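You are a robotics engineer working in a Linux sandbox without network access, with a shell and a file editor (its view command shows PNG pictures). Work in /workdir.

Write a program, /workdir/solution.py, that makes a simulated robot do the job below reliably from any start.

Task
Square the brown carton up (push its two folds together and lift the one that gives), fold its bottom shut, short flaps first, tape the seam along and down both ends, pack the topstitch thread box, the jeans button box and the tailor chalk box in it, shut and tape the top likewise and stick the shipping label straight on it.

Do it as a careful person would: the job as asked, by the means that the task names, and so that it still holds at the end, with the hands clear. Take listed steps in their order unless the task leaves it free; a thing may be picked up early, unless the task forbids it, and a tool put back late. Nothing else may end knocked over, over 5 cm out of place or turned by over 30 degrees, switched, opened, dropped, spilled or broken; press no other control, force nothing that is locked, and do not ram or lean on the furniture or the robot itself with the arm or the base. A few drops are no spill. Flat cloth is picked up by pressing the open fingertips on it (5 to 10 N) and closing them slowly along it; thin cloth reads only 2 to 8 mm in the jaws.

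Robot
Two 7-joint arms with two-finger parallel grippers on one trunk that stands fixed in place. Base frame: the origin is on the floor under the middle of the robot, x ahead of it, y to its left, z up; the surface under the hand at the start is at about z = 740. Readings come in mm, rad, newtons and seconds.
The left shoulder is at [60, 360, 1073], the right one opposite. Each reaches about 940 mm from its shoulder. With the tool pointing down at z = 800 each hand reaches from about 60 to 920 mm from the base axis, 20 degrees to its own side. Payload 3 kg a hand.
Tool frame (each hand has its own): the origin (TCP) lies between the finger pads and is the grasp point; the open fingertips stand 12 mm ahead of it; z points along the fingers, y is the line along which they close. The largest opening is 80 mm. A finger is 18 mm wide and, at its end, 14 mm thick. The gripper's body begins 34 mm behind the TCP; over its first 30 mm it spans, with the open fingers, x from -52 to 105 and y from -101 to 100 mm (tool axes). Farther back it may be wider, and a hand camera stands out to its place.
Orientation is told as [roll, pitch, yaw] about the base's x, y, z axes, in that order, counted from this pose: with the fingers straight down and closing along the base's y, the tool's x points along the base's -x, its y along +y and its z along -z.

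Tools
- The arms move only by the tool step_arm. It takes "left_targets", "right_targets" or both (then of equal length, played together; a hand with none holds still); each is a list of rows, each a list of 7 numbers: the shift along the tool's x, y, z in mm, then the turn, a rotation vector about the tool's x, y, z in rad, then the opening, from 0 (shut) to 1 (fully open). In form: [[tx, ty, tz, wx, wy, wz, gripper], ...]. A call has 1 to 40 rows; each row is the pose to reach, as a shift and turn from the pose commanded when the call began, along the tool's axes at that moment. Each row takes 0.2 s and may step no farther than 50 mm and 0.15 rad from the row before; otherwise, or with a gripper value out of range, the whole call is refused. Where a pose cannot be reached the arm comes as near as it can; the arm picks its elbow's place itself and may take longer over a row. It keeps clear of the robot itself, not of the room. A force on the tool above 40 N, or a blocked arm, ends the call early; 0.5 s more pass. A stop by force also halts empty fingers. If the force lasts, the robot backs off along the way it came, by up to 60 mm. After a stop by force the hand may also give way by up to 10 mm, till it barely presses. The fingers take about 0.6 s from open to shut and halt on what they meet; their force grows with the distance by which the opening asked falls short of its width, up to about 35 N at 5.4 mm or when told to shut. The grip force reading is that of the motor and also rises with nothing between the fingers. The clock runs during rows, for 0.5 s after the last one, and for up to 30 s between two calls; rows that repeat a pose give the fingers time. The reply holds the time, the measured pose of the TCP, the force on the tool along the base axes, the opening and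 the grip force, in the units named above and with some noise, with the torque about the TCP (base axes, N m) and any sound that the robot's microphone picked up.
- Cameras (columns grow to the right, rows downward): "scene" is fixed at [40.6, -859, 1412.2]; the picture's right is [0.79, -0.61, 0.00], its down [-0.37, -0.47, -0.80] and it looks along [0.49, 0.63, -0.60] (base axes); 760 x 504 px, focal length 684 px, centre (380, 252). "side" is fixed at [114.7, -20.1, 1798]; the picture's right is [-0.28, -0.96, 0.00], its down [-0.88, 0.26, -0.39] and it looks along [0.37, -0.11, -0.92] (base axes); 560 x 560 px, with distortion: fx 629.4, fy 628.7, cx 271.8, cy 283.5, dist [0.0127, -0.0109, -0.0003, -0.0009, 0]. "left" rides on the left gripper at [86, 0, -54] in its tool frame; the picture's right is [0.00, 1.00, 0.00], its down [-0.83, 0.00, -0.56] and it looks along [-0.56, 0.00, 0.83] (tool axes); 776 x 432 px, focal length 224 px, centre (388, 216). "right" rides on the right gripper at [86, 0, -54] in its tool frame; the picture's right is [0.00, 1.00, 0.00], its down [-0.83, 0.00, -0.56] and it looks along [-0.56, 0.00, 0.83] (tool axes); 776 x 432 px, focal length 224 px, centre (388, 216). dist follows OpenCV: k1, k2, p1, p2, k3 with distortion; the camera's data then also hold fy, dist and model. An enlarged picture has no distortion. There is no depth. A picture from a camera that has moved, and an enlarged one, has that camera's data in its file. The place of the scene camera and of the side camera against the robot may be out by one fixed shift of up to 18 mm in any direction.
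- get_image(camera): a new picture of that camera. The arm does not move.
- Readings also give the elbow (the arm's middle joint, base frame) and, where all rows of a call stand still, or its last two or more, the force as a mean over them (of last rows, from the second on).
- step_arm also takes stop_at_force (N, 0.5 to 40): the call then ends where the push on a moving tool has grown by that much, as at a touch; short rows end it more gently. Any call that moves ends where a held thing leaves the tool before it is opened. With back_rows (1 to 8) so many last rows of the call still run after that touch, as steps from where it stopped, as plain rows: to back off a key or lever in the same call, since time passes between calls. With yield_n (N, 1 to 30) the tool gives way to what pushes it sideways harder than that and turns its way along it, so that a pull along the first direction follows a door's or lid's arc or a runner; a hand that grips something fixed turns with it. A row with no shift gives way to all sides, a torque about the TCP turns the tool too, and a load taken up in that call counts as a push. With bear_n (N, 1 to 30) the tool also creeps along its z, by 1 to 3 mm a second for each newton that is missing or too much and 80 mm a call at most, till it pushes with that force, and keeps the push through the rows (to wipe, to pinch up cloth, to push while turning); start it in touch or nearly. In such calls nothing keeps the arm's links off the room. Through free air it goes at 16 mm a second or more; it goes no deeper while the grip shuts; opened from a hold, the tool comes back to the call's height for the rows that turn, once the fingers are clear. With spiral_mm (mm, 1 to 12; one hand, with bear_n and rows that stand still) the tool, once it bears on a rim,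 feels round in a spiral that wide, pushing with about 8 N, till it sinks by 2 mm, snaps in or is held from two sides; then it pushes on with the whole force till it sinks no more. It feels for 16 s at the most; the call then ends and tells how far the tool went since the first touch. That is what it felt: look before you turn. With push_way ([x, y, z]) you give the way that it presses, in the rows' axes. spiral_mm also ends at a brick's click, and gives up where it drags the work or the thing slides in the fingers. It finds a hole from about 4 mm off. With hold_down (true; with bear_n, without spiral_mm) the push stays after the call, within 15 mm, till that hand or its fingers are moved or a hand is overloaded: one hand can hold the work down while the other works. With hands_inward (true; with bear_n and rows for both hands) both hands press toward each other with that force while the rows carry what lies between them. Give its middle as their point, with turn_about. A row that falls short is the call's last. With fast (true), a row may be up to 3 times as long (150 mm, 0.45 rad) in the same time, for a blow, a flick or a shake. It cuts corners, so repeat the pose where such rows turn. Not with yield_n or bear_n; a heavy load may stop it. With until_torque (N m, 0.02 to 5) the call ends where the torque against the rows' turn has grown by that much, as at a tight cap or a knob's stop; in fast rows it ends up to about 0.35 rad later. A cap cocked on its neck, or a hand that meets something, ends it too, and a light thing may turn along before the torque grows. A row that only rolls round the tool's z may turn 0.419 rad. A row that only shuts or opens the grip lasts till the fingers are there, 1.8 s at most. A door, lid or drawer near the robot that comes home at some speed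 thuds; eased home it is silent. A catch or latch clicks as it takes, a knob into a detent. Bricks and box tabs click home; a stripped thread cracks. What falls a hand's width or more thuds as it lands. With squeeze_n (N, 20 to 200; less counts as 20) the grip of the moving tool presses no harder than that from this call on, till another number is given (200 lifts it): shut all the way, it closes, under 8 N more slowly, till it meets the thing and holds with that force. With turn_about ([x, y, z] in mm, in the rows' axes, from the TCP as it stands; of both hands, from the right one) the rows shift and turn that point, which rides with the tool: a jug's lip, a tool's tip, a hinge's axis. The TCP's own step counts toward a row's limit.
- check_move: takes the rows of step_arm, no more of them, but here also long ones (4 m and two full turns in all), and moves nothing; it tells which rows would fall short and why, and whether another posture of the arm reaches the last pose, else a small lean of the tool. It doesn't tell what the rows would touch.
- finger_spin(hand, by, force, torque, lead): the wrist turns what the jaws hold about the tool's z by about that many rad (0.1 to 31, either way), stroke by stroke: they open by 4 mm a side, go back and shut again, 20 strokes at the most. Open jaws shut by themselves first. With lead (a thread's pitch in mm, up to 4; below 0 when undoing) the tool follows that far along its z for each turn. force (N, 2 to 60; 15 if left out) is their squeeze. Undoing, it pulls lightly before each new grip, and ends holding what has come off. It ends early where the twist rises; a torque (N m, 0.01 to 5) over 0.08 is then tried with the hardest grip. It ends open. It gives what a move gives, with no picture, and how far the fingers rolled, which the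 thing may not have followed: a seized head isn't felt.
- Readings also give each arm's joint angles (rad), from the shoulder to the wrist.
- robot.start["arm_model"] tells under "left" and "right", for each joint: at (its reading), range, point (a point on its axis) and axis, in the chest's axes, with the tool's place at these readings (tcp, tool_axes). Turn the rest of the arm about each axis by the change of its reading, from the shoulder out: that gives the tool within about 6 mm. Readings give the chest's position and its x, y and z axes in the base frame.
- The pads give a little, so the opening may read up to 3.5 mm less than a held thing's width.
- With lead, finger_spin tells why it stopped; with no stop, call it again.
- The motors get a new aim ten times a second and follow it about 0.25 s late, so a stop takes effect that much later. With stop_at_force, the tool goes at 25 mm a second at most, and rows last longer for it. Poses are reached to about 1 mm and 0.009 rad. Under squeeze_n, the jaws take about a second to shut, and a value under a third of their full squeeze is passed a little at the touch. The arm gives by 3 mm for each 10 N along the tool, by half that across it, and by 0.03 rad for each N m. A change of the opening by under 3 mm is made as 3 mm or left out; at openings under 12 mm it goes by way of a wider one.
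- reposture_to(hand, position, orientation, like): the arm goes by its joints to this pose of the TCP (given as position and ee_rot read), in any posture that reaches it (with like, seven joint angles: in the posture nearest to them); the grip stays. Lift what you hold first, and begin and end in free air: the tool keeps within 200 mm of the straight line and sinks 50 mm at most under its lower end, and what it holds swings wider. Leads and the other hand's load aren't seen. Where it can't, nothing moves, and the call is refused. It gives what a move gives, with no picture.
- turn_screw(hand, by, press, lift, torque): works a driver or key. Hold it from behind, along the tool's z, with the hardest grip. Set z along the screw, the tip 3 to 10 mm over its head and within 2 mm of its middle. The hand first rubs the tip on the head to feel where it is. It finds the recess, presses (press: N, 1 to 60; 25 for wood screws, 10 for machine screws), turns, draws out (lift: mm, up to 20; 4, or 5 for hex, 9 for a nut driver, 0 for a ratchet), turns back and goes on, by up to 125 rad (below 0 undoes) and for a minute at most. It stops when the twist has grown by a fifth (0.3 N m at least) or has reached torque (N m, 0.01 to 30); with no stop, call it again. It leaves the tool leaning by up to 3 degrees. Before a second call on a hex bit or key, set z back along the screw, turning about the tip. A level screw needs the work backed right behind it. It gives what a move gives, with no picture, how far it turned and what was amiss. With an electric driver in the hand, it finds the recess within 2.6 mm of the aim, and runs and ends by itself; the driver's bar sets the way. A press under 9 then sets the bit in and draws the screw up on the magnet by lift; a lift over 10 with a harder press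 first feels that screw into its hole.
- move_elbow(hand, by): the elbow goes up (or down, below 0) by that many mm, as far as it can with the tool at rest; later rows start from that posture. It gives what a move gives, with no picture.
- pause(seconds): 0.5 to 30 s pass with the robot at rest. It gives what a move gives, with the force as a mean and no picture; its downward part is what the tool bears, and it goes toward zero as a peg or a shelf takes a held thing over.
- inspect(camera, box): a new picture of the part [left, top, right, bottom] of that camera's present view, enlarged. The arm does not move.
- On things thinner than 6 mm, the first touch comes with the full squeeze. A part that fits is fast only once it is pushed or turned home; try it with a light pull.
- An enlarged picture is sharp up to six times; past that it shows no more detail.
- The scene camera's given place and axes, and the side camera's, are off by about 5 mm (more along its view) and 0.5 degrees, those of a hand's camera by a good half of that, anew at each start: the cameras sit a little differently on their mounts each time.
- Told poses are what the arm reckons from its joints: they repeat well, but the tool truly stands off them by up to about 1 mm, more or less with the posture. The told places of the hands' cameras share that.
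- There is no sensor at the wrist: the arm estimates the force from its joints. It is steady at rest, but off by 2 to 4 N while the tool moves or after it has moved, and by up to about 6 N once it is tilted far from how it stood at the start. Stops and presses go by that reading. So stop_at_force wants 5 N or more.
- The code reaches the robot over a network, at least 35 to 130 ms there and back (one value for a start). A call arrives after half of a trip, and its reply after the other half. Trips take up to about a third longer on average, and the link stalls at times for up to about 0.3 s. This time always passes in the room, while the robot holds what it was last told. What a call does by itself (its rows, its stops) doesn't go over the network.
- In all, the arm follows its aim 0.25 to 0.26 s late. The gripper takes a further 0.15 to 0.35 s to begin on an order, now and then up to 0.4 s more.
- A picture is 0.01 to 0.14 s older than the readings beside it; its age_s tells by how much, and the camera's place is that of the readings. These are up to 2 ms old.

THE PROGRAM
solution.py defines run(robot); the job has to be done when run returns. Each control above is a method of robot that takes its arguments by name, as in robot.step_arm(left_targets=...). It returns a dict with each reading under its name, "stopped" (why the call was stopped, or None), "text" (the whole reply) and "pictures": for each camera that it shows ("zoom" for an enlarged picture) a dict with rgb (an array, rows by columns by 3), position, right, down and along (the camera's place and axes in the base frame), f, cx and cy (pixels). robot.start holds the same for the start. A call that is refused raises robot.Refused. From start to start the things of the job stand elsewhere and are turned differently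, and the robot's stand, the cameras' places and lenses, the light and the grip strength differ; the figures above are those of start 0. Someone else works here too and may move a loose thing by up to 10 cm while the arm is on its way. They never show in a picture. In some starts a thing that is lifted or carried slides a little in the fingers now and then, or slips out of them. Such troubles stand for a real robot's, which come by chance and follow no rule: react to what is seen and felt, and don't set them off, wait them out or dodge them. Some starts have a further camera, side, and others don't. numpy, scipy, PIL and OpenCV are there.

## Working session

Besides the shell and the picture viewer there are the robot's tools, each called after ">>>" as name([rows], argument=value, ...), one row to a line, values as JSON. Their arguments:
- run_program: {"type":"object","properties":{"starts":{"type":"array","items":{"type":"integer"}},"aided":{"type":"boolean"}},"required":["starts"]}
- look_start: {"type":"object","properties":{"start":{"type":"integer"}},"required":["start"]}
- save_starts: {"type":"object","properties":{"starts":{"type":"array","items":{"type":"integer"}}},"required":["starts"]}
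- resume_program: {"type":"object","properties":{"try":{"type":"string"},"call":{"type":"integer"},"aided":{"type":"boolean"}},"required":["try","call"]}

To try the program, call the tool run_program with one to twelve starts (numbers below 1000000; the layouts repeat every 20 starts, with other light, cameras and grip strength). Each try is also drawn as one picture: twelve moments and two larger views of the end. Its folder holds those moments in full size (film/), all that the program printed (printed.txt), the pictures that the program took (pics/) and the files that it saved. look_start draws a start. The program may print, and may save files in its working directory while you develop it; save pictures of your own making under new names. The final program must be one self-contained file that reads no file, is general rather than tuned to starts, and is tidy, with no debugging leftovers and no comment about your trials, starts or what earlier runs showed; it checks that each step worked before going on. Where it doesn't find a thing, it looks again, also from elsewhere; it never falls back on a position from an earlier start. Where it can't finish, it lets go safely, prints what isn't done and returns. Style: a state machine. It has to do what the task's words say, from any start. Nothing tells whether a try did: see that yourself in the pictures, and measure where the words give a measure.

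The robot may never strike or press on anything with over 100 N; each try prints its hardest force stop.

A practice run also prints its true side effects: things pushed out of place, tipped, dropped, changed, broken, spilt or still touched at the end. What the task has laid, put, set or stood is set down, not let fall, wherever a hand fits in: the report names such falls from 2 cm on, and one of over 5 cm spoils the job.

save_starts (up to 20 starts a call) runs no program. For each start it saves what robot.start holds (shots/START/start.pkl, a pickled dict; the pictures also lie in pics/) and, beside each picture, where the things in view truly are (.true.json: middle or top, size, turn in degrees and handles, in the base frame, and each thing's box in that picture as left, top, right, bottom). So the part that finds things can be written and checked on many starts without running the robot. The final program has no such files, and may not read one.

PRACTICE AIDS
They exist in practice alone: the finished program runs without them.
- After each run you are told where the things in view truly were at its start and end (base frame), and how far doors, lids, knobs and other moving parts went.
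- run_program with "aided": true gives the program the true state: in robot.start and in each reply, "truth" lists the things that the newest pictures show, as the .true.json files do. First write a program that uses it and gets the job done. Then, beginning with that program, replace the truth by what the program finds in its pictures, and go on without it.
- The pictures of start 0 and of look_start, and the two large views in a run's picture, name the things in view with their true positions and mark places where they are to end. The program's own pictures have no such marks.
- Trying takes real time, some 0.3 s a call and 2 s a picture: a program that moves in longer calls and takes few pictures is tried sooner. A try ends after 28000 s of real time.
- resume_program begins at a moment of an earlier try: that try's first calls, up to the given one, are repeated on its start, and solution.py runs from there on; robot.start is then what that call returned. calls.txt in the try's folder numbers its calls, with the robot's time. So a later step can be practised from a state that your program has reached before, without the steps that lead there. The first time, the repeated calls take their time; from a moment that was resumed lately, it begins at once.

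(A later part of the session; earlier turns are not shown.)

View /workdir/v/scene0.png

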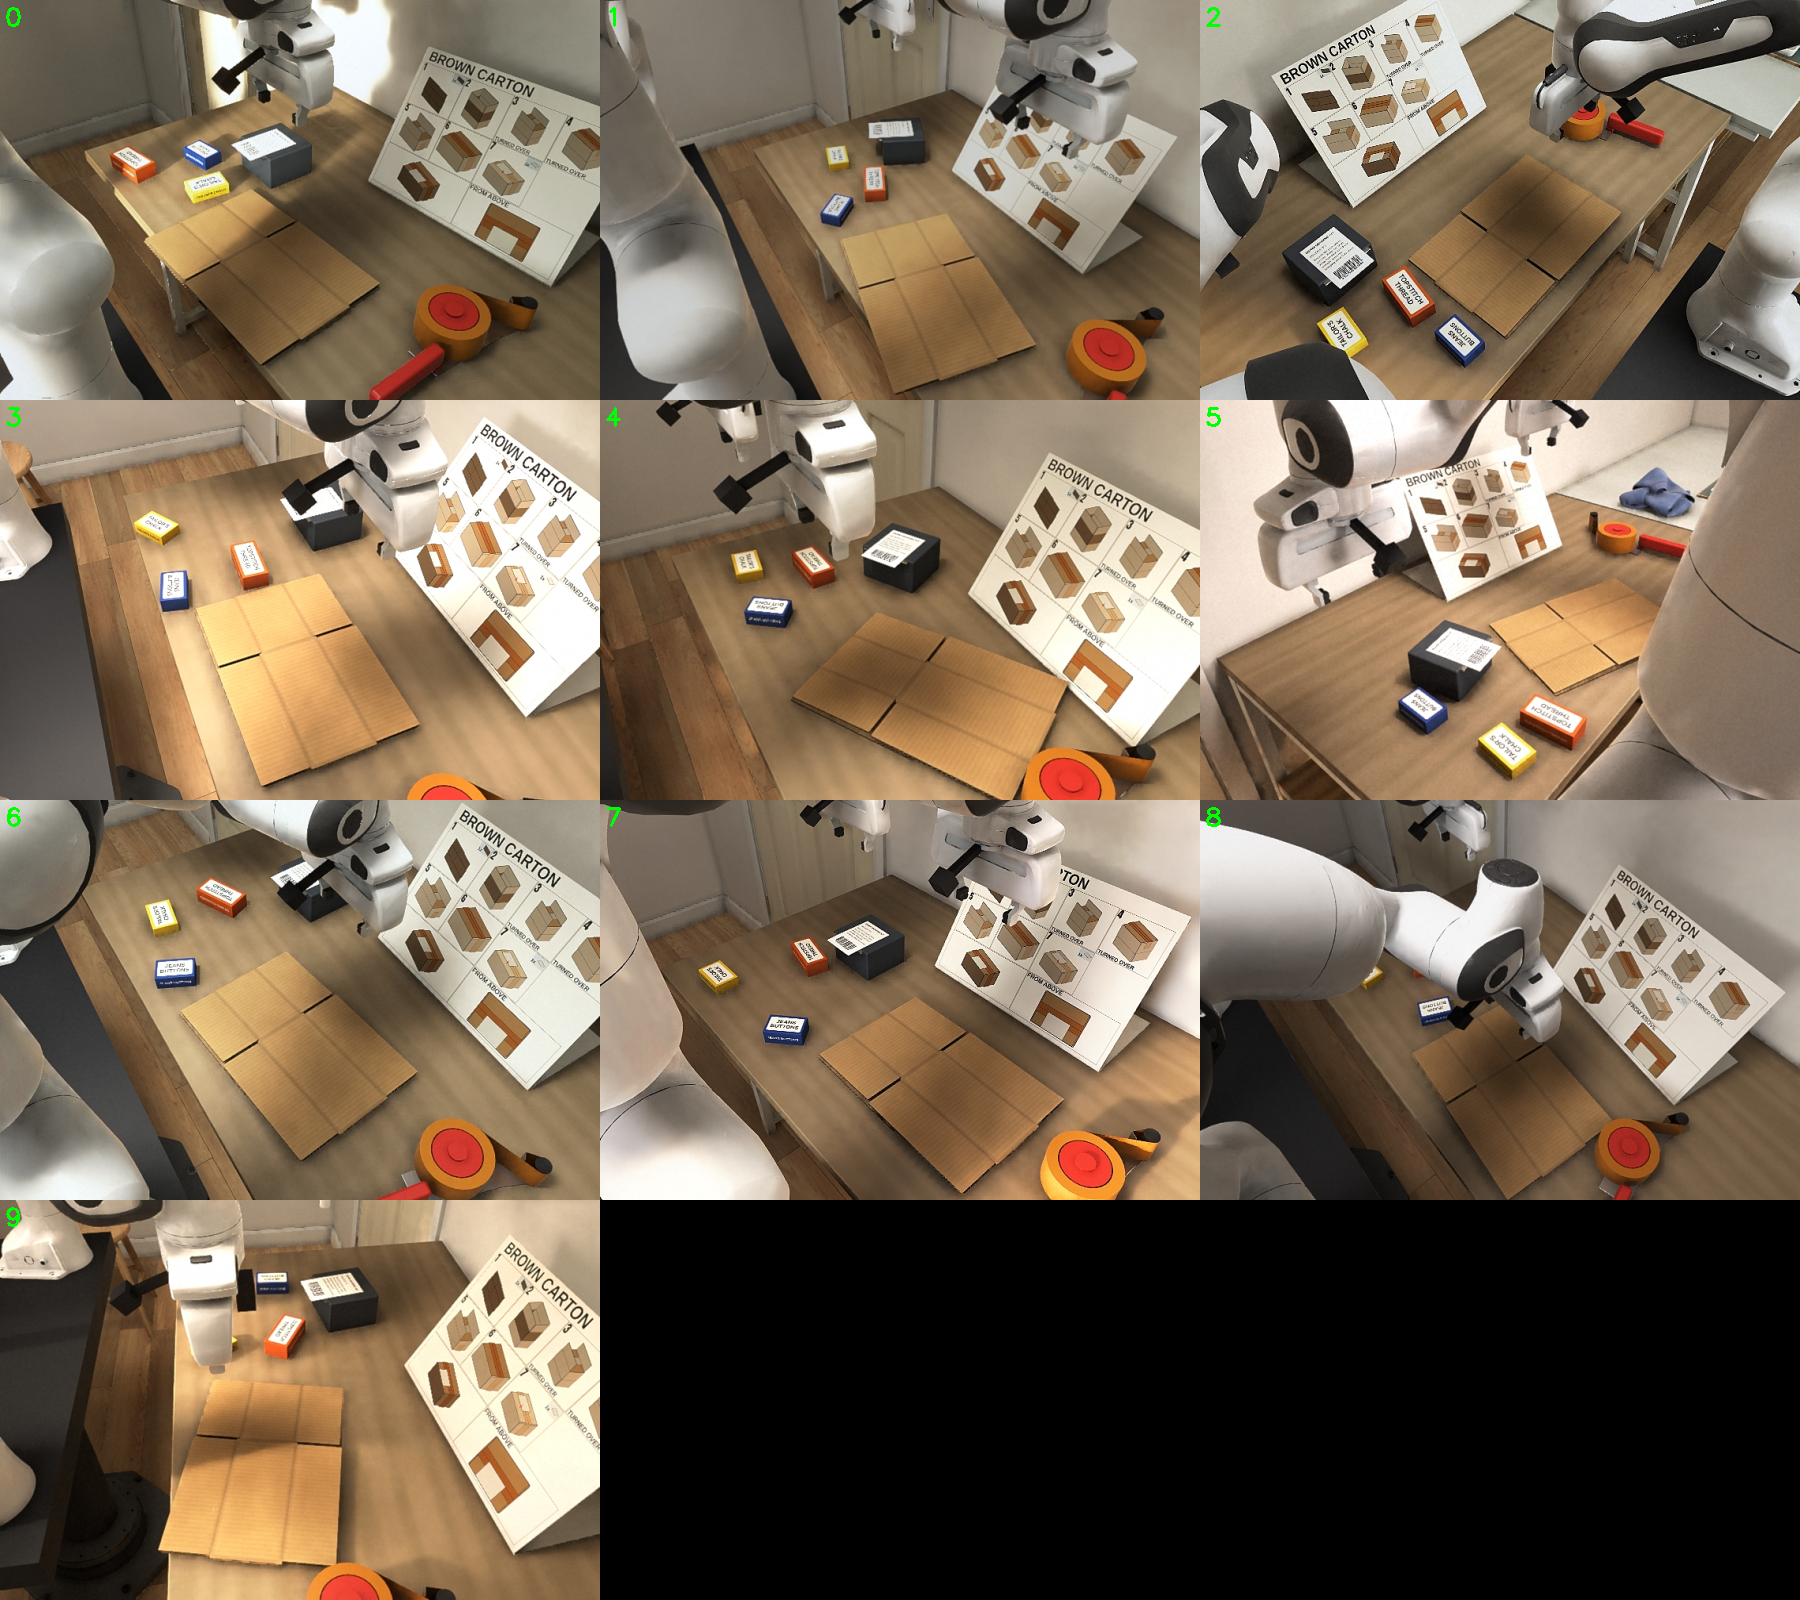

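View /workdir/v/scene1.png

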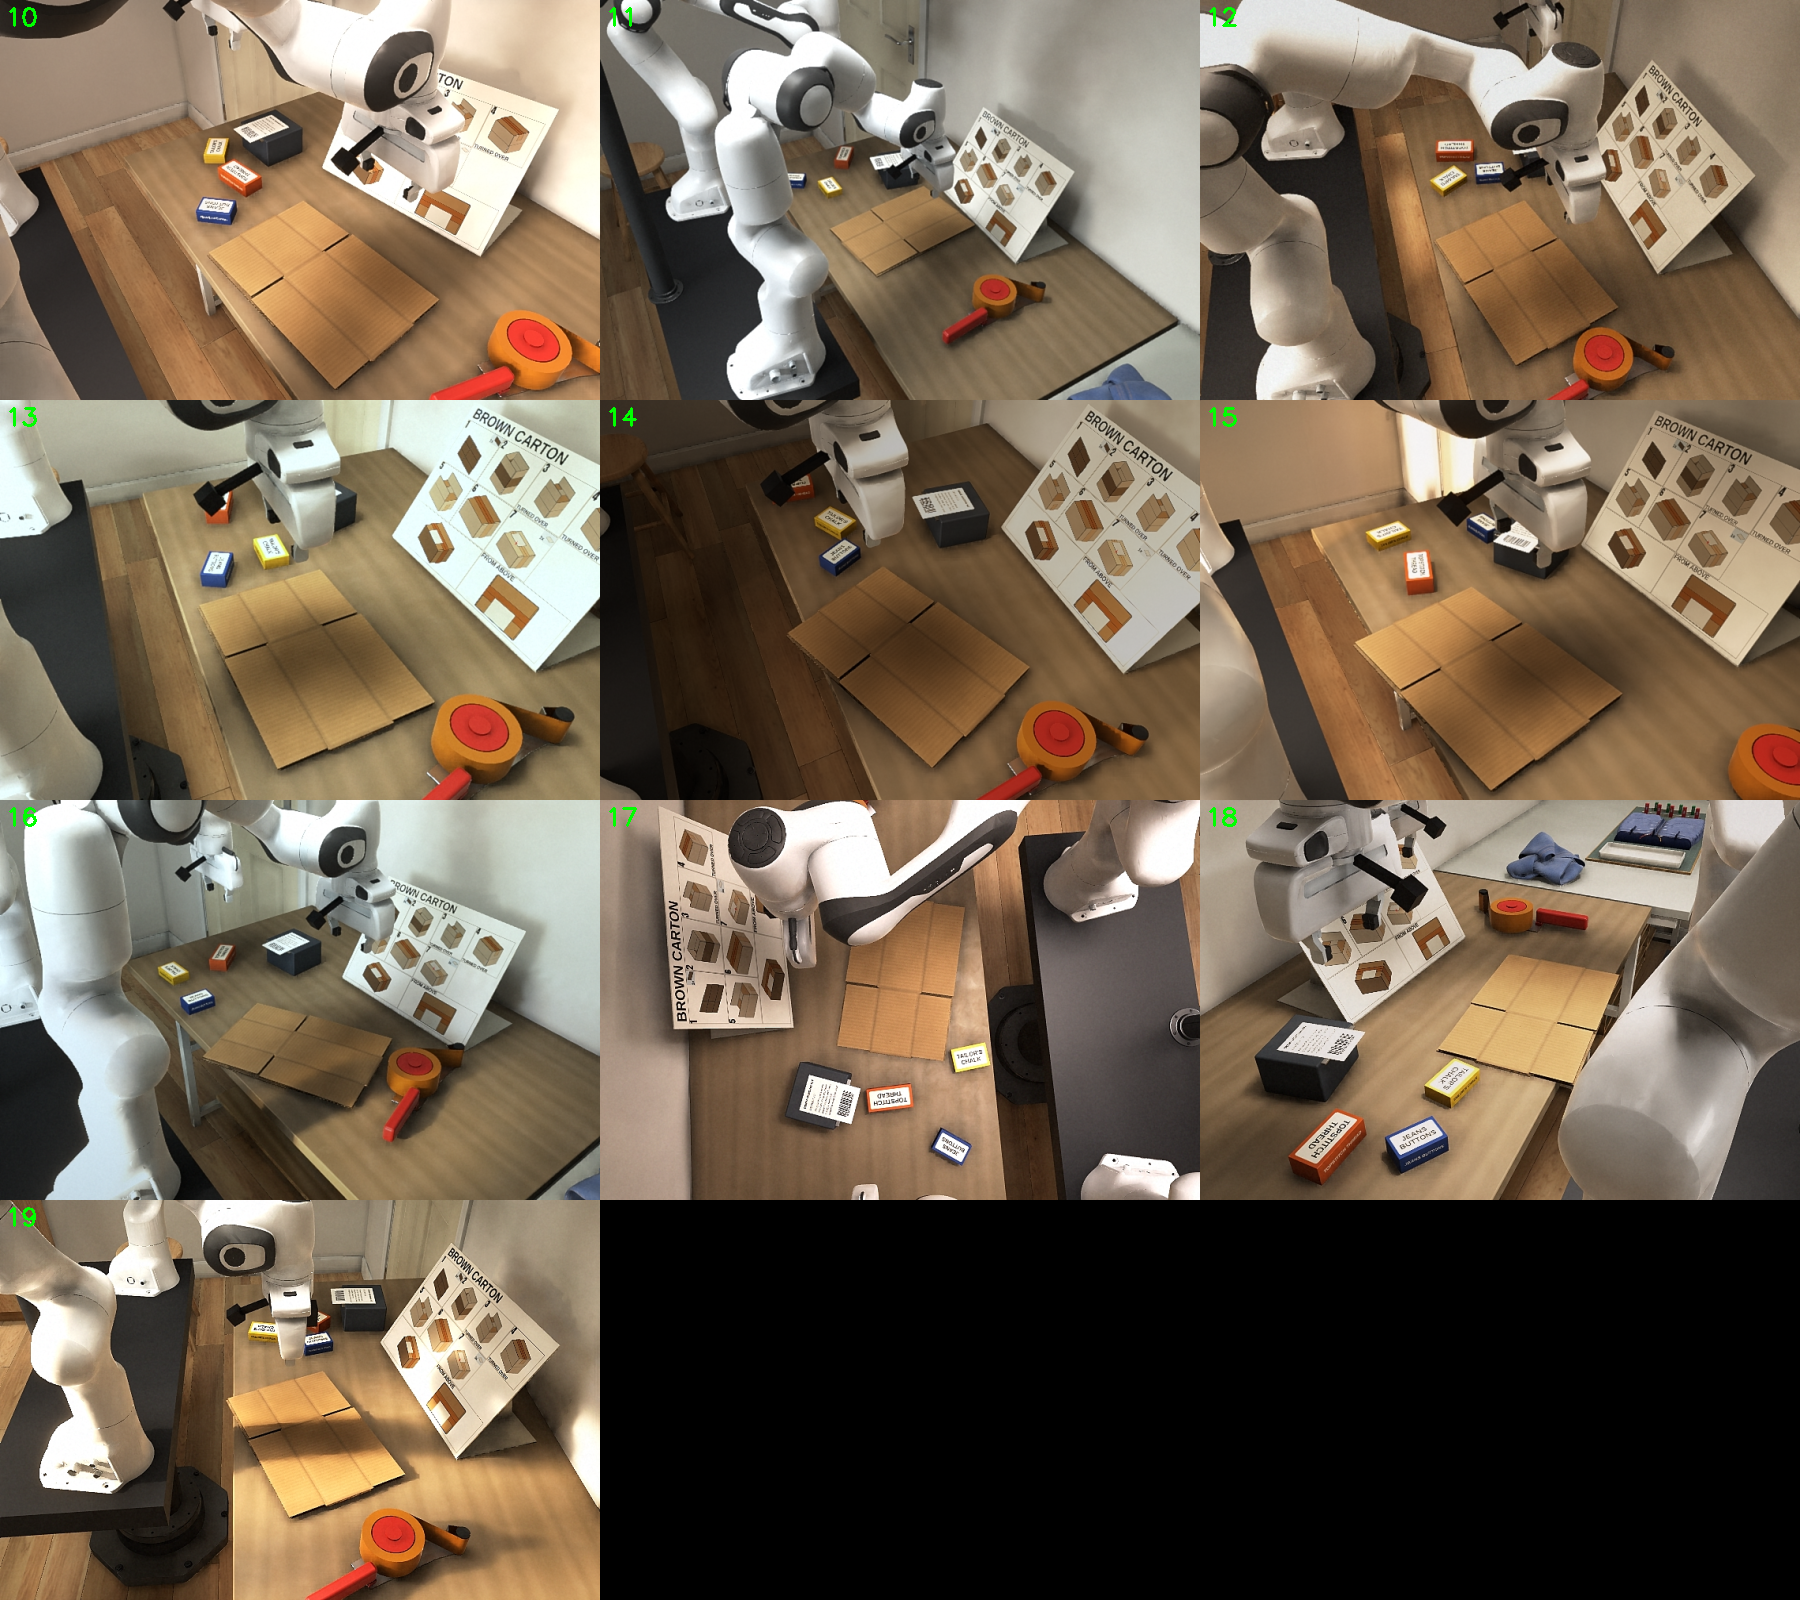

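```bash
cd /workdir; cat > solution.py <<'E'
import numpy as np, pickle
from PIL import Image
def run(robot):
    def z(cam,box,name):
        r=robot.inspect(camera=cam,box=box)
        p=r['pictures']['zoom']; print(name,p['rgb'].shape,p['f'])
        Image.fromarray(p['rgb']).save(name+'.png')
    print(robot.start.get('truth'))
    z('scene',[465,50,760,360],'leaf')
    z('scene',[510,70,640,170],'leaf1')
    z('scene',[630,100,760,220],'leaf2')
    z('scene',[490,130,620,260],'leaf3')
    z('scene',[580,180,720,340],'leaf4')
    z('scene',[460,340,700,504],'gun')
    z('scene',[280,140,410,250],'feeder')
    z('scene',[330,340,500,470],'fold')
    z('right',[30,20,260,280],'gun2')
    r=robot.step_arm(left_targets=[[0,0,0,0,0,0,1]])
    print(r.keys(), r['pictures'].keys()); print(r['text'])
    print([a for a in dir(robot) if not a.startswith('_')])
E
```

```text
(no output)
```

>>> run_program(starts=[0], aided=true)

```text
start 0: the program ran to its end; ended at 4 s after 10 calls; force stops 0; side effects: none; picture: runs/002_start0/film.png
truly, at the start (base frame, mm): brown carton middle [402.0, -168.0, 742.0], turned -87.0 degrees; topstitch thread box middle [355.0, 170.0, 757.0], turned 100.0 degrees; brown carton inside top [358.0, -170.0, 818.0], turned -87.0 degrees; jeans button box middle [499.0, 115.0, 755.0], turned -80.0 degrees; tailor chalk box middle [446.0, 3.0, 752.0], turned 171.0 degrees; shipping label middle [582.0, -14.0, 815.0], turned -92.0 degrees; brown carton back top flap middle [498.0, -313.0, 751.0], turned to 0.0 degrees (shut 90.0, open 0.0); label feeder middle [608.0, -15.0, 777.0], turned -92.0 degrees; brown carton front top flap middle [491.0, -163.0, 742.0], turned to 0.0 degrees (shut 90.0, open 0.0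); brown carton back wall middle [409.0, -317.0, 751.0], turned to 178.0 degrees (shut 90.0, open 0.0); brown carton left top flap middle [485.0, -128.0, 748.0], turned to 0.0 degrees (shut 90.0, open 0.0); brown carton left wall middle [401.0, -133.0, 748.0], turned to 2.0 degrees (shut 90.0, open 0.0); brown carton right top flap middle [496.0, -348.0, 744.0], turned to -0.0 degrees (shut 90.0, open 0.0); brown carton right wall middle [411.0, -353.0, 744.0], turned to 2.0 degrees (shut 90.0, open 0.0); brown carton back bottom flap middle [321.0, -322.0, 751.0], turned to 0.0 degrees (shut 90.0, open 0.0); brown carton front bottom flap middle [314.0, -172.0, 742.0], turned to 0.0 degrees (shut 90.0, open 0.0)
truly, at the end (base frame, mm): brown carton middle [402.0, -168.0, 742.0], turned -87.0 degrees; topstitch thread box middle [355.0, 170.0, 757.0], turned 100.0 degrees; brown carton inside top [358.0, -170.0, 818.0], turned -87.0 degrees; jeans button box middle [499.0, 115.0, 755.0], turned -80.0 degrees; tailor chalk box middle [446.0, 3.0, 752.0], turned 171.0 degrees; shipping label middle [582.0, -14.0, 815.0], turned -92.0 degrees; brown carton back top flap middle [498.0, -313.0, 751.0], turned to 0.0 degrees (shut 90.0, open 0.0); label feeder middle [608.0, -15.0, 777.0], turned -92.0 degrees; brown carton front top flap middle [491.0, -163.0, 742.0], turned to 0.0 degrees (shut 90.0, open 0.0); brown carton back wall middle [409.0, -317.0, 751.0], turned to 178.0 degrees (shut 90.0, open 0.0); brown carton left top flap middle [485.0, -128.0, 748.0], turned to 0.0 degrees (shut 90.0, open 0.0); brown carton left wall middle [401.0, -133.0, 748.0], turned to 2.0 degrees (shut 90.0, open 0.0); brown carton right top flap middle [496.0, -348.0, 744.0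], turned to -0.0 degrees (shut 90.0, open 0.0); brown carton right wall middle [411.0, -353.0, 744.0], turned to 2.0 degrees (shut 90.0, open 0.0); brown carton back bottom flap middle [321.0, -322.0, 751.0], turned to 0.0 degrees (shut 90.0, open 0.0); brown carton front bottom flap middle [314.0, -172.0, 742.0], turned to 0.0 degrees (shut 90.0, open 0.0)
truly, parts that move: brown carton back top flap turns from 90 (shut) to 0 (open) degrees: 0 at the start, 0 to 0 on the way, 0 at the end; brown carton front top flap turns from 90 (shut) to 0 (open) degrees: 0 at the start, 0 to 0 on the way, 0 at the end; brown carton back wall turns from 90 (shut) to 0 (open) degrees: 178 at the start, 178 to 178 on the way, 178 at the end; brown carton left top flap turns from 90 (shut) to 0 (open) degrees: 0 at the start, 0 to 0 on the way, 0 at the end; brown carton left wall turns from 90 (shut) to 0 (open) degrees: 2 at the start, 2 to 2 on the way, 2 at the end; brown carton right top flap turns from 90 (shut) to 0 (open) degrees: -0 at the start, -0 to -0 on the way, -0 at the end; brown carton right wall turns from 90 (shut) to 0 (open) degrees: 2 at the start, 2 to 2 on the way, 2 at the end; brown carton back bottom flap turns from 90 (shut) to 0 (open) degrees: 0 at the start, 0 to 0 on the way, 0 at the end
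0], 'now': 2.0, 'shut_open': [90.0, 0.0]}, {'name': 'brown carton right top flap', 'centre': [496.0, -348.0, 744.0], 'handles': [[526.0, -347.0, 744.0]], 'moves': 'turns', 'axis': [0.05, -1.0, 0.03], 'pivot': [458.0, -350.0, 744.0], 'now': -0.0, 'shut_open': [90.0, 0.0]}, {'name': 'brown carton right wall', 'centre': [411.0, -353.0, 744.0], 'moves': 'turns', 'axis': [-1.0, -0.05, 0.0], 'pivot': [408.0, -278.0, 743.0], 'now': 2.0, 'shut_open': [90.0, 0.0]}, {'name': 'brown carton back bottom flap', 'centre': [321.0, -322.0, 751.0], 'handles': [[293.0, -359.0, 751.0]], 'moves': 'turns', 'axis': [0.05, -1.0, 0.0], 'pivot': [359.0, -320.0, 751.0], 'now': 0.0, 'shut_open': [90.0, 0.0]}, {'name': 'brown carton front bottom flap', 'centre': [314.0, -172.0, 742.0], 'handles': [[282.0, -138.0, 742.0]], 'moves': 'turns', 'axis': [-0.05, 1.0, 0.0], 'pivot': [352.0, -170.0, 742.0], 'now': 0.0, 'shut_open': [90.0, 0.0]}]
leaf (504, 760, 3) 1112.3
leaf1 (504, 760, 3) 3448.1
leaf2 (504, 760, 3) 2873.4
leaf3 (504, 760, 3) 2652.4
leaf4 (504, 760, 3) 2155.1
gun (504, 760, 3) 2102.5
feeder (504, 760, 3) 3134.6
fold (504, 760, 3) 2652.4
gun2 (432, 776, 3) 373.1
dict_keys(['stopped', 'text', 'clock', 'left_position', 'left_ee_rot', 'left_ft_force', 'left_mean force', 'left_ft_torque', 'left_grip_width', 'left_gripper_force', 'left_joint angles', 'left_elbow', 'right_position', 'right_ee_rot', 'right_ft_force', 'right_mean force', 'right_ft_torque', 'right_grip_width', 'right_gripper_force', 'right_joint angles', 'right_elbow', "left joints allow a turn about the tool's z of", 'chest position', 'chest axes', 'truth', 'pictures']) dict_keys([])
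clock: 4.1
left_position: [626.1, 125.7, 1038.6]
left_ee_rot: [0.0, 0.0, 0.002]
left_ft_force: [0.0, 0.1, 0.0]
left_mean force: [-0.02, 0.06, -0.02]
left_ft_torque: [-0.01, 0.0, 0.0]
left_grip_width: 80.0
left_gripper_force: 0.1
left_joint angles: [0.311, 0.222, 0.087, 1.866, -0.023, 1.054, 0.408]
left_elbow: [200.1, 307.0, 1362.8]
right_position: [472.4, -234.3, 1030.9]
right_ee_rot: [0.0, 0.0, 0.0]
right_ft_force: [0.2, 0.0, 0.0]
right_mean force: [0.27, 0.15, -0.03]
right_ft_torque: [0.02, 0.03, -0.01]
right_grip_width: 80.0
right_gripper_force: 0.1
right_joint angles: [0.154, -0.305, 0.138, 2.506, 0.051, 0.937, 0.255]
right_elbow: [42.3, -350.9, 1399.2]
left joints allow a turn about the tool's z of: [4.189, -1.745]
chest position: [0.1, 0.1, 1073.1]
chest axes: [[1.0, 0.0, 0.0], [0.0, 1.0, 0.0], [0.0, 0.0, 1.0]]
['Refused', 'start']
```

```bash
cd /workdir; ls -R runs | head -50; cd runs/002_start0; cat calls.txt; python3 - <<'E'
import cv2,numpy as np,glob
n=['leaf1','leaf2','leaf3','leaf4','gun','feeder']
ims=[cv2.imread(glob.glob('**/'+a+'.png',recursive=True)[0]) for a in n]
cv2.imwrite('/workdir/v/a.png',np.vstack([np.hstack(ims[i:i+2]) for i in (0,2,4)]))
E
```

```text
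runs:
002_start0

runs/002_start0:
calls.txt
feeder.png
film
film.png
fold.png
gun.png
gun2.png
leaf.png
leaf1.png
leaf2.png
leaf3.png
leaf4.png
pics
printed.txt
solution.py

runs/002_start0/film:
00_0s.png
01_0s.png
02_0s.png
03_0s.png
04_0s.png
05_0s.png
06_4s.png
07_4s.png
08_4s.png
09_4s.png
10_4s.png
11_4s.png

runs/002_start0/pics:
000_left.json
000_left.png
000_right.json
000_right.png
000_scene.json
000_scene.png
000_side.json
000_side.png
001_zoom.json
001_zoom.png
002_zoom.json
002_zoom.png
003_zoom.json
003_zoom.png
004_zoom.json
1 0.1 s inspect
2 0.5 s inspect
3 0.8 s inspect
4 1.2 s inspect
5 1.6 s inspect
6 1.9 s inspect
7 2.3 s inspect
8 2.7 s inspect
9 3.1 s inspect
10 4.1 s step_arm
```

View /workdir/v/a.png

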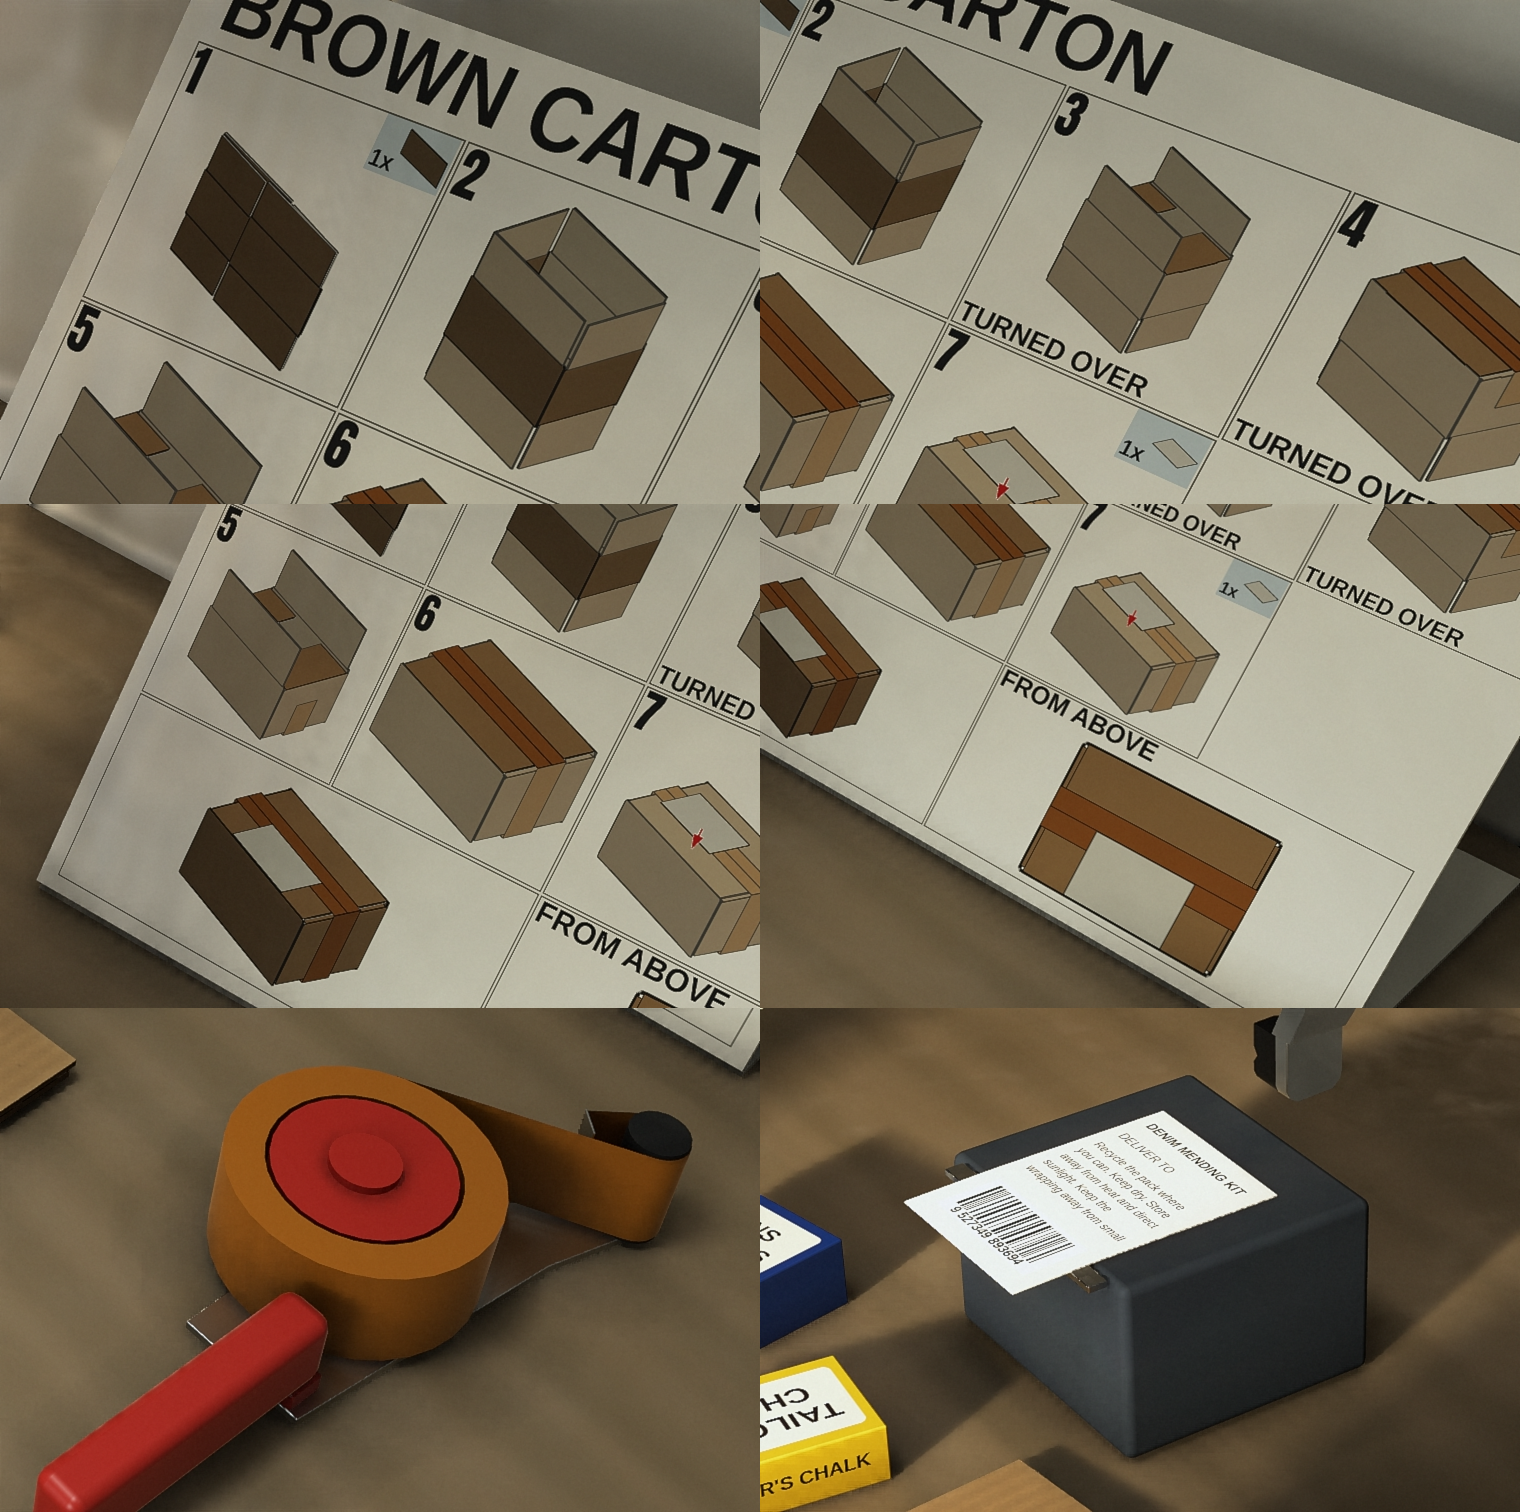

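View /workdir/runs/002_start0/film.png

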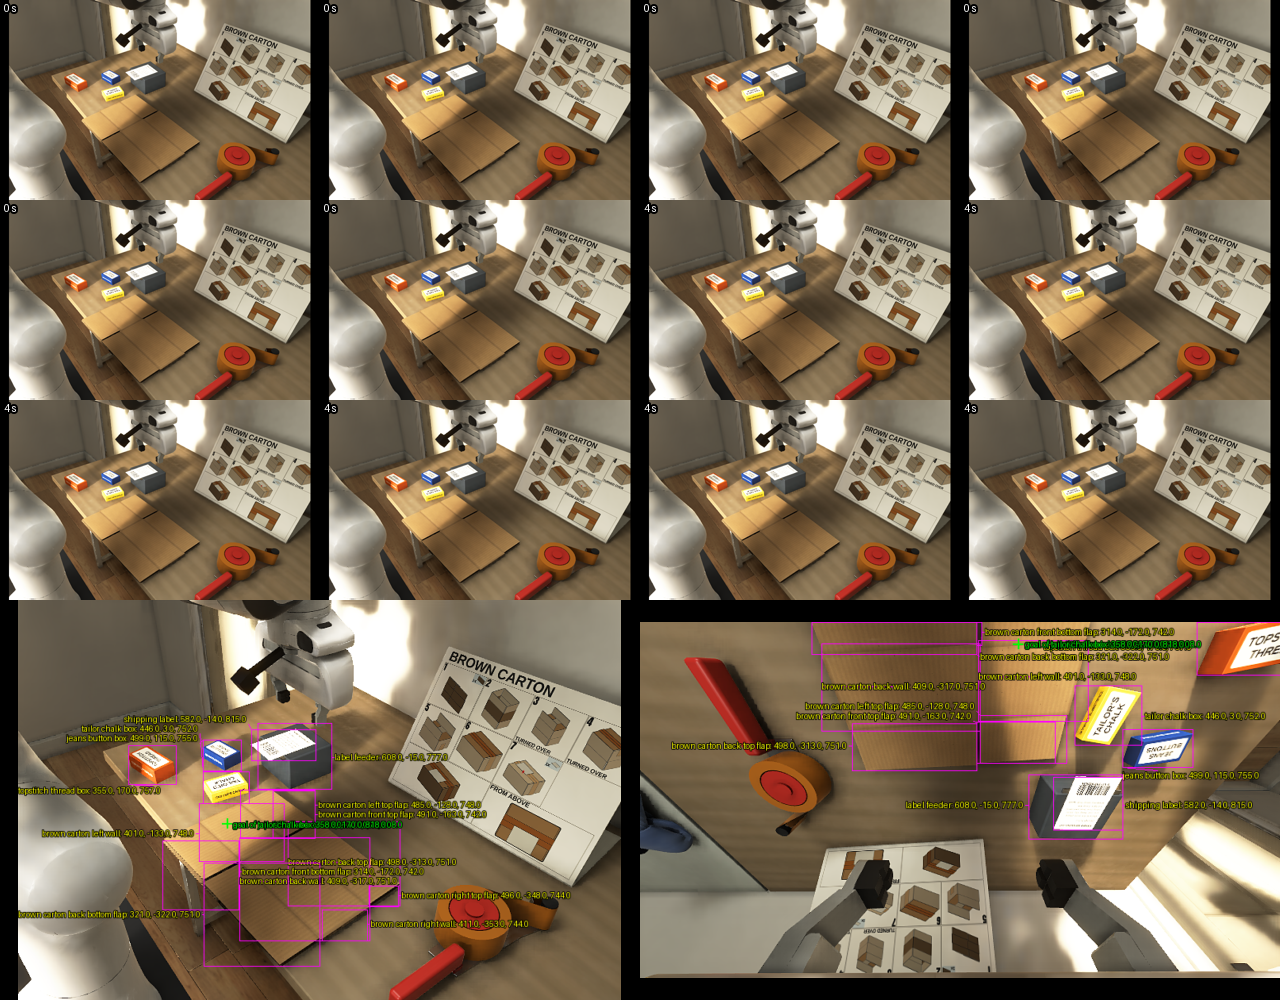

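```bash
cd /workdir; mkdir -p dev; cat > dev/lib0.py <<'E'
import numpy as np, cv2, pickle, time
from scipy.spatial.transform import Rotation as Rot
from PIL import Image
np.set_printoptions(precision=1, suppress=True, linewidth=160)
R0=np.diag([-1.,1,-1]); Z=np.array([0,0,1.]); X=np.array([1.,0,0]); Y=np.array([0,1.,0])
D=np.radians
def V(*a): return np.array(a,float)
def unit(v): v=np.asarray(v,float); return v/np.linalg.norm(v)
def rot(axis,deg): return Rot.from_rotvec(unit(axis)*D(deg)).as_matrix()
def rpy(r): return Rot.from_euler('xyz',r).as_matrix()@R0
def to_rpy(R): return Rot.from_matrix(R@R0).as_euler('xyz')
def down(yaw): return rot(Z,yaw)@R0
def frame(z,y):
    z=unit(z); y=np.asarray(y,float); y=unit(y-z*(y@z)); return np.column_stack([np.cross(y,z),y,z])
def rlog(R): return Rot.from_matrix(R).as_rotvec()
def rexp(w): return Rot.from_rotvec(w).as_matrix()
class Bot:
    def __init__(s,robot):
        s.r=robot; s.last=robot.start; s.n=0; s.cmd={}; s.g={}
        for h in ('left','right'):
            s.sync(h); w=s.last[h+'_grip_width']; s.g[h]=0. if (s.last[h+'_gripper_force']>10 or w<2) else w/80
    def sync(s,h): s.cmd[h]=s.pose(h)
    def pose(s,h): return np.array(s.last[h+'_position']),rpy(s.last[h+'_ee_rot'])
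    def F(s,h): return np.array(s.last.get(h+'_mean force',s.last[h+'_ft_force']))
    def call(s,name,**k):
        r=getattr(s.r,name)(**k); s.n+=1
        if 'left_position' in r: s.last=r
        if 'truth' in r: s.tr=r['truth']
        return r
    def T(s):
        return {t['name'].replace('brown carton ',''):t for t in getattr(s,'tr',s.r.start.get('truth',[]))}
    def path(s,ways,v=40,w=0.12):
        "ways: list of {hand:(p,R,g)}; None keeps"
        hs=sorted({h for x in ways for h in x}); cur={h:(*s.cmd[h],s.g[h]) for h in hs}; out=[]
        for x in ways:
            nx={}
            for h in hs:
                t=tuple(x.get(h,()))+(None,)*3
                nx[h]=tuple(cur[h][i] if t[i] is None else t[i] for i in range(3))
            n=max(max(np.linalg.norm(np.array(nx[h][0])-cur[h][0])/v,np.linalg.norm(rlog(cur[h][1].T@nx[h][1]))/w) for h in hs)
            n=max(1,int(np.ceil(n-1e-6)))
            for i in range(1,n+1):
                a=i/n
                out.append({h:(cur[h][0]+a*(np.array(nx[h][0],float)-cur[h][0]),cur[h][1]@rexp(a*rlog(cur[h][1].T@nx[h][1])),nx[h][2]) for h in hs})
            cur={h:(np.array(nx[h][0],float),nx[h][1],nx[h][2]) for h in hs}
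        return out
    def rows(s,pts):
        k={}
        for h in pts[0]:
            p0,Rc=s.cmd[h]
            k[h+'_targets']=[[*map(float,Rc.T@(q[h][0]-p0)),*map(float,rlog(Rc.T@q[h][1])),float(q[h][2])] for q in pts]
        return k
    def run(s,ways,v=40,w=0.12,**kw):
        pts=s.path(ways,v,w)
        while pts:
            n=1
            while n<min(40,len(pts)) and all(np.linalg.norm(rlog(s.cmd[h][1].T@pts[n][h][1]))<2.6 for h in pts[0]): n+=1
            c,pts=pts[:n],pts[n:]
            r=s.call('step_arm',**s.rows(c),**kw)
            for h in c[0]: s.cmd[h]=c[-1][h][:2]; s.g[h]=c[-1][h][2]
            if r['stopped'] or 'bear_n' in kw or 'yield_n' in kw:
                if r['stopped']: print('  [%d] stopped:'%s.n,r['stopped'])
                for h in c[0]: s.sync(h)
                if r['stopped']: return r['stopped']
            for h in c[0]:
                e=np.linalg.norm(s.pose(h)[0]-s.cmd[h][0]); ea=np.linalg.norm(rlog(s.pose(h)[1].T@s.cmd[h][1]))
                if e>12 or ea>0.1: print('  [%d] %s off by %.0f mm %.2f rad'%(s.n,h,e,ea), [l for l in r['text'].split('\n') if not l.startswith(('left_','right_','chest','clock'))])
            ex=[l for l in r['text'].split('\n') if not l.startswith(('left_','right_','chest','clock','left joints','right joints'))]
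            if ex: print('  [%d]'%s.n,ex)
        return None
    def go(s,h,p=None,R=None,g=None,**kw): return s.run([{h:(p,R,g)}],**kw)
    def by(s,h,d,**kw): return s.go(h,s.cmd[h][0]+np.array(d,float),**kw)
    def grip(s,h,g,**kw): return s.run([{h:(None,None,g)}]*2,**kw)
    def repost(s,h,p,R,like=None):
        k={} if like is None else dict(like=[float(a) for a in like])
        s.call('reposture_to',hand=h,position=[float(a) for a in p],orientation=[float(a) for a in to_rpy(R)],**k); s.sync(h)
    def pause(s,t): s.call('pause',seconds=t)
    def pic(s,cam,name=None,box=None):
        p=s.call('inspect',camera=cam,box=[int(b) for b in box])['pictures']['zoom'] if box is not None else s.call('get_image',camera=cam)['pictures'][cam]
        if name: Image.fromarray(p['rgb']).save(name+'.png'); pickle.dump(p,open(name+'.pkl','wb'))
        return p
    def say(s,tag=''):
        T=s.T(); a=' '.join('%s=%.0f'%(''.join(w[0] for w in n.split()),t['now']) for n,t in sorted(T.items()) if 'now' in t)
        c=T.get('brown carton',{})
        print('[%d] t=%.0f %s | L'%(s.n,s.last['clock'],tag),s.pose('left')[0],s.F('left'),'%.0f'%s.last['left_grip_width'],'R',s.pose('right')[0],s.F('right'),'%.0f'%s.last['right_grip_width'],'|',c.get('centre'),c.get('yaw'),c.get('tilt'),a)
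def proj(c,P):
    d=np.asarray(P,float)-c['position']; z=d@c['along']
    return np.stack([c['cx']+c['f']*(d@c['right'])/z,c['cy']+c.get('fy',c['f'])*(d@c['down'])/z],-1)
def ray(c,u,v): return np.array(c['along'])+np.array(c['right'])*(u-c['cx'])/c['f']+np.array(c['down'])*(v-c['cy'])/c.get('fy',c['f'])
def onz(c,u,v,z): d=ray(c,u,v); p=np.array(c['position']); return p+d*(z-p[2])/d[2]
CAM=V(86,0,-54); CAMDIR=V(-0.5625,0,0.8268)
def look_pose(target,dirn,dist,right):
    "tool pose whose camera looks along dirn at target"
    a=unit(dirn); y=np.asarray(right,float); y=unit(y-a*(y@a))
    Cw=np.column_stack([np.cross(y,a),y,a]); Ct=np.column_stack([np.cross(Y,CAMDIR),Y,CAMDIR])
    R=Cw@Ct.T; return np.array(target)-a*dist-R@CAM,R
def box_at(c,P,half):
    u,v=proj(c,P); z=(np.array(P)-c['position'])@c['along']; r=half*c['f']/z; H,W=c['rgb'].shape[:2]
    return [max(0,u-r*W/H),max(0,v-r),min(W,u+r*W/H),min(H,v+r)]
E
cat > dev/mk <<'E'
#!/bin/bash
# mk exp.py [lib] -> solution.py
cd /workdir; cat dev/${2:-lib0.py} dev/$1 > solution.py; python3 -m py_compile solution.py
E
cat > dev/mont <<'E'
#!/usr/bin/env python3
import sys,cv2,numpy as np,glob,os
# mont [-c cols] [-w width] [-r rundir] patterns...
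a=sys.argv[1:]; cols=2; W=760; d=sorted(glob.glob('/workdir/runs/*'))[-1]; out='/workdir/v/a.png'
while a and a[0] in('-c','-w','-r','-o'):
    if a[0]=='-c': cols=int(a[1])
    if a[0]=='-w': W=int(a[1])
    if a[0]=='-o': out='/workdir/v/'+a[1]+'.png'
    if a[0]=='-r': d=sorted(glob.glob('/workdir/runs/'+a[1]+'*'))[-1]
    a=a[2:]
fs=[f for p in a for f in sorted(glob.glob(os.path.join(d,p if p.endswith('.png') else p+'.png')))]
ims=[]
for f in fs:
    im=cv2.imread(f); im=cv2.resize(im,(W,int(im.shape[0]*W/im.shape[1])),interpolation=cv2.INTER_AREA)
    cv2.putText(im,os.path.basename(f)[:-4],(4,16),0,0.55,(0,255,0),2); ims.append(im)
H=max(i.shape[0] for i in ims); ims=[np.vstack([i,np.zeros((H-i.shape[0],W,3),'uint8')]) for i in ims]
while len(ims)%cols: ims.append(ims[0]*0)
cv2.imwrite(out,np.vstack([np.hstack(ims[i:i+cols]) for i in range(0,len(ims),cols)])); print(d,len(fs))
E
chmod +x dev/mk dev/mont
cat > dev/e1.py <<'E'
def run(robot):
    b=Bot(robot); t0=time.time()
    b.go('right',V(560,-580,1000),down(0)); b.pic('right','top'); T=b.T(); print(T.get('red tape gun')); print(list(T))
    g=T['red tape gun']; c=np.array(g['centre']); a=rot(Z,g['yaw'])@X; n=np.cross(Z,a)
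    tip=c+a*115
    for name,tg,d,dist,right,half in [('v0',c,-Z,330,a,110),('v1',tip,-Z,260,a,60),('v2',tip,-Z*0.7+n,250,-a,60),('v3',tip,-Z*1.0-n,250,a,60),('v4',c-a*60,-Z*0.7+n,260,-a,70),('v5',tip,-Z*2.2-a,250,n,60)]:
        p,R=look_pose(tg,d,dist,right)
        if name=='v5': p,R=look_pose(tg,d,dist,n)
        try: b.repost('right',V(p[0],p[1],max(p[2],980)),R); b.go('right',p,R)
        except robot.Refused as e: print(name,e); continue
        q=b.pic('right'); b.pic('right',name,box_at(q,tg,half)); b.say(name)
    print(time.time()-t0)
E
dev/mk e1.py
```

```text
(no output)
```

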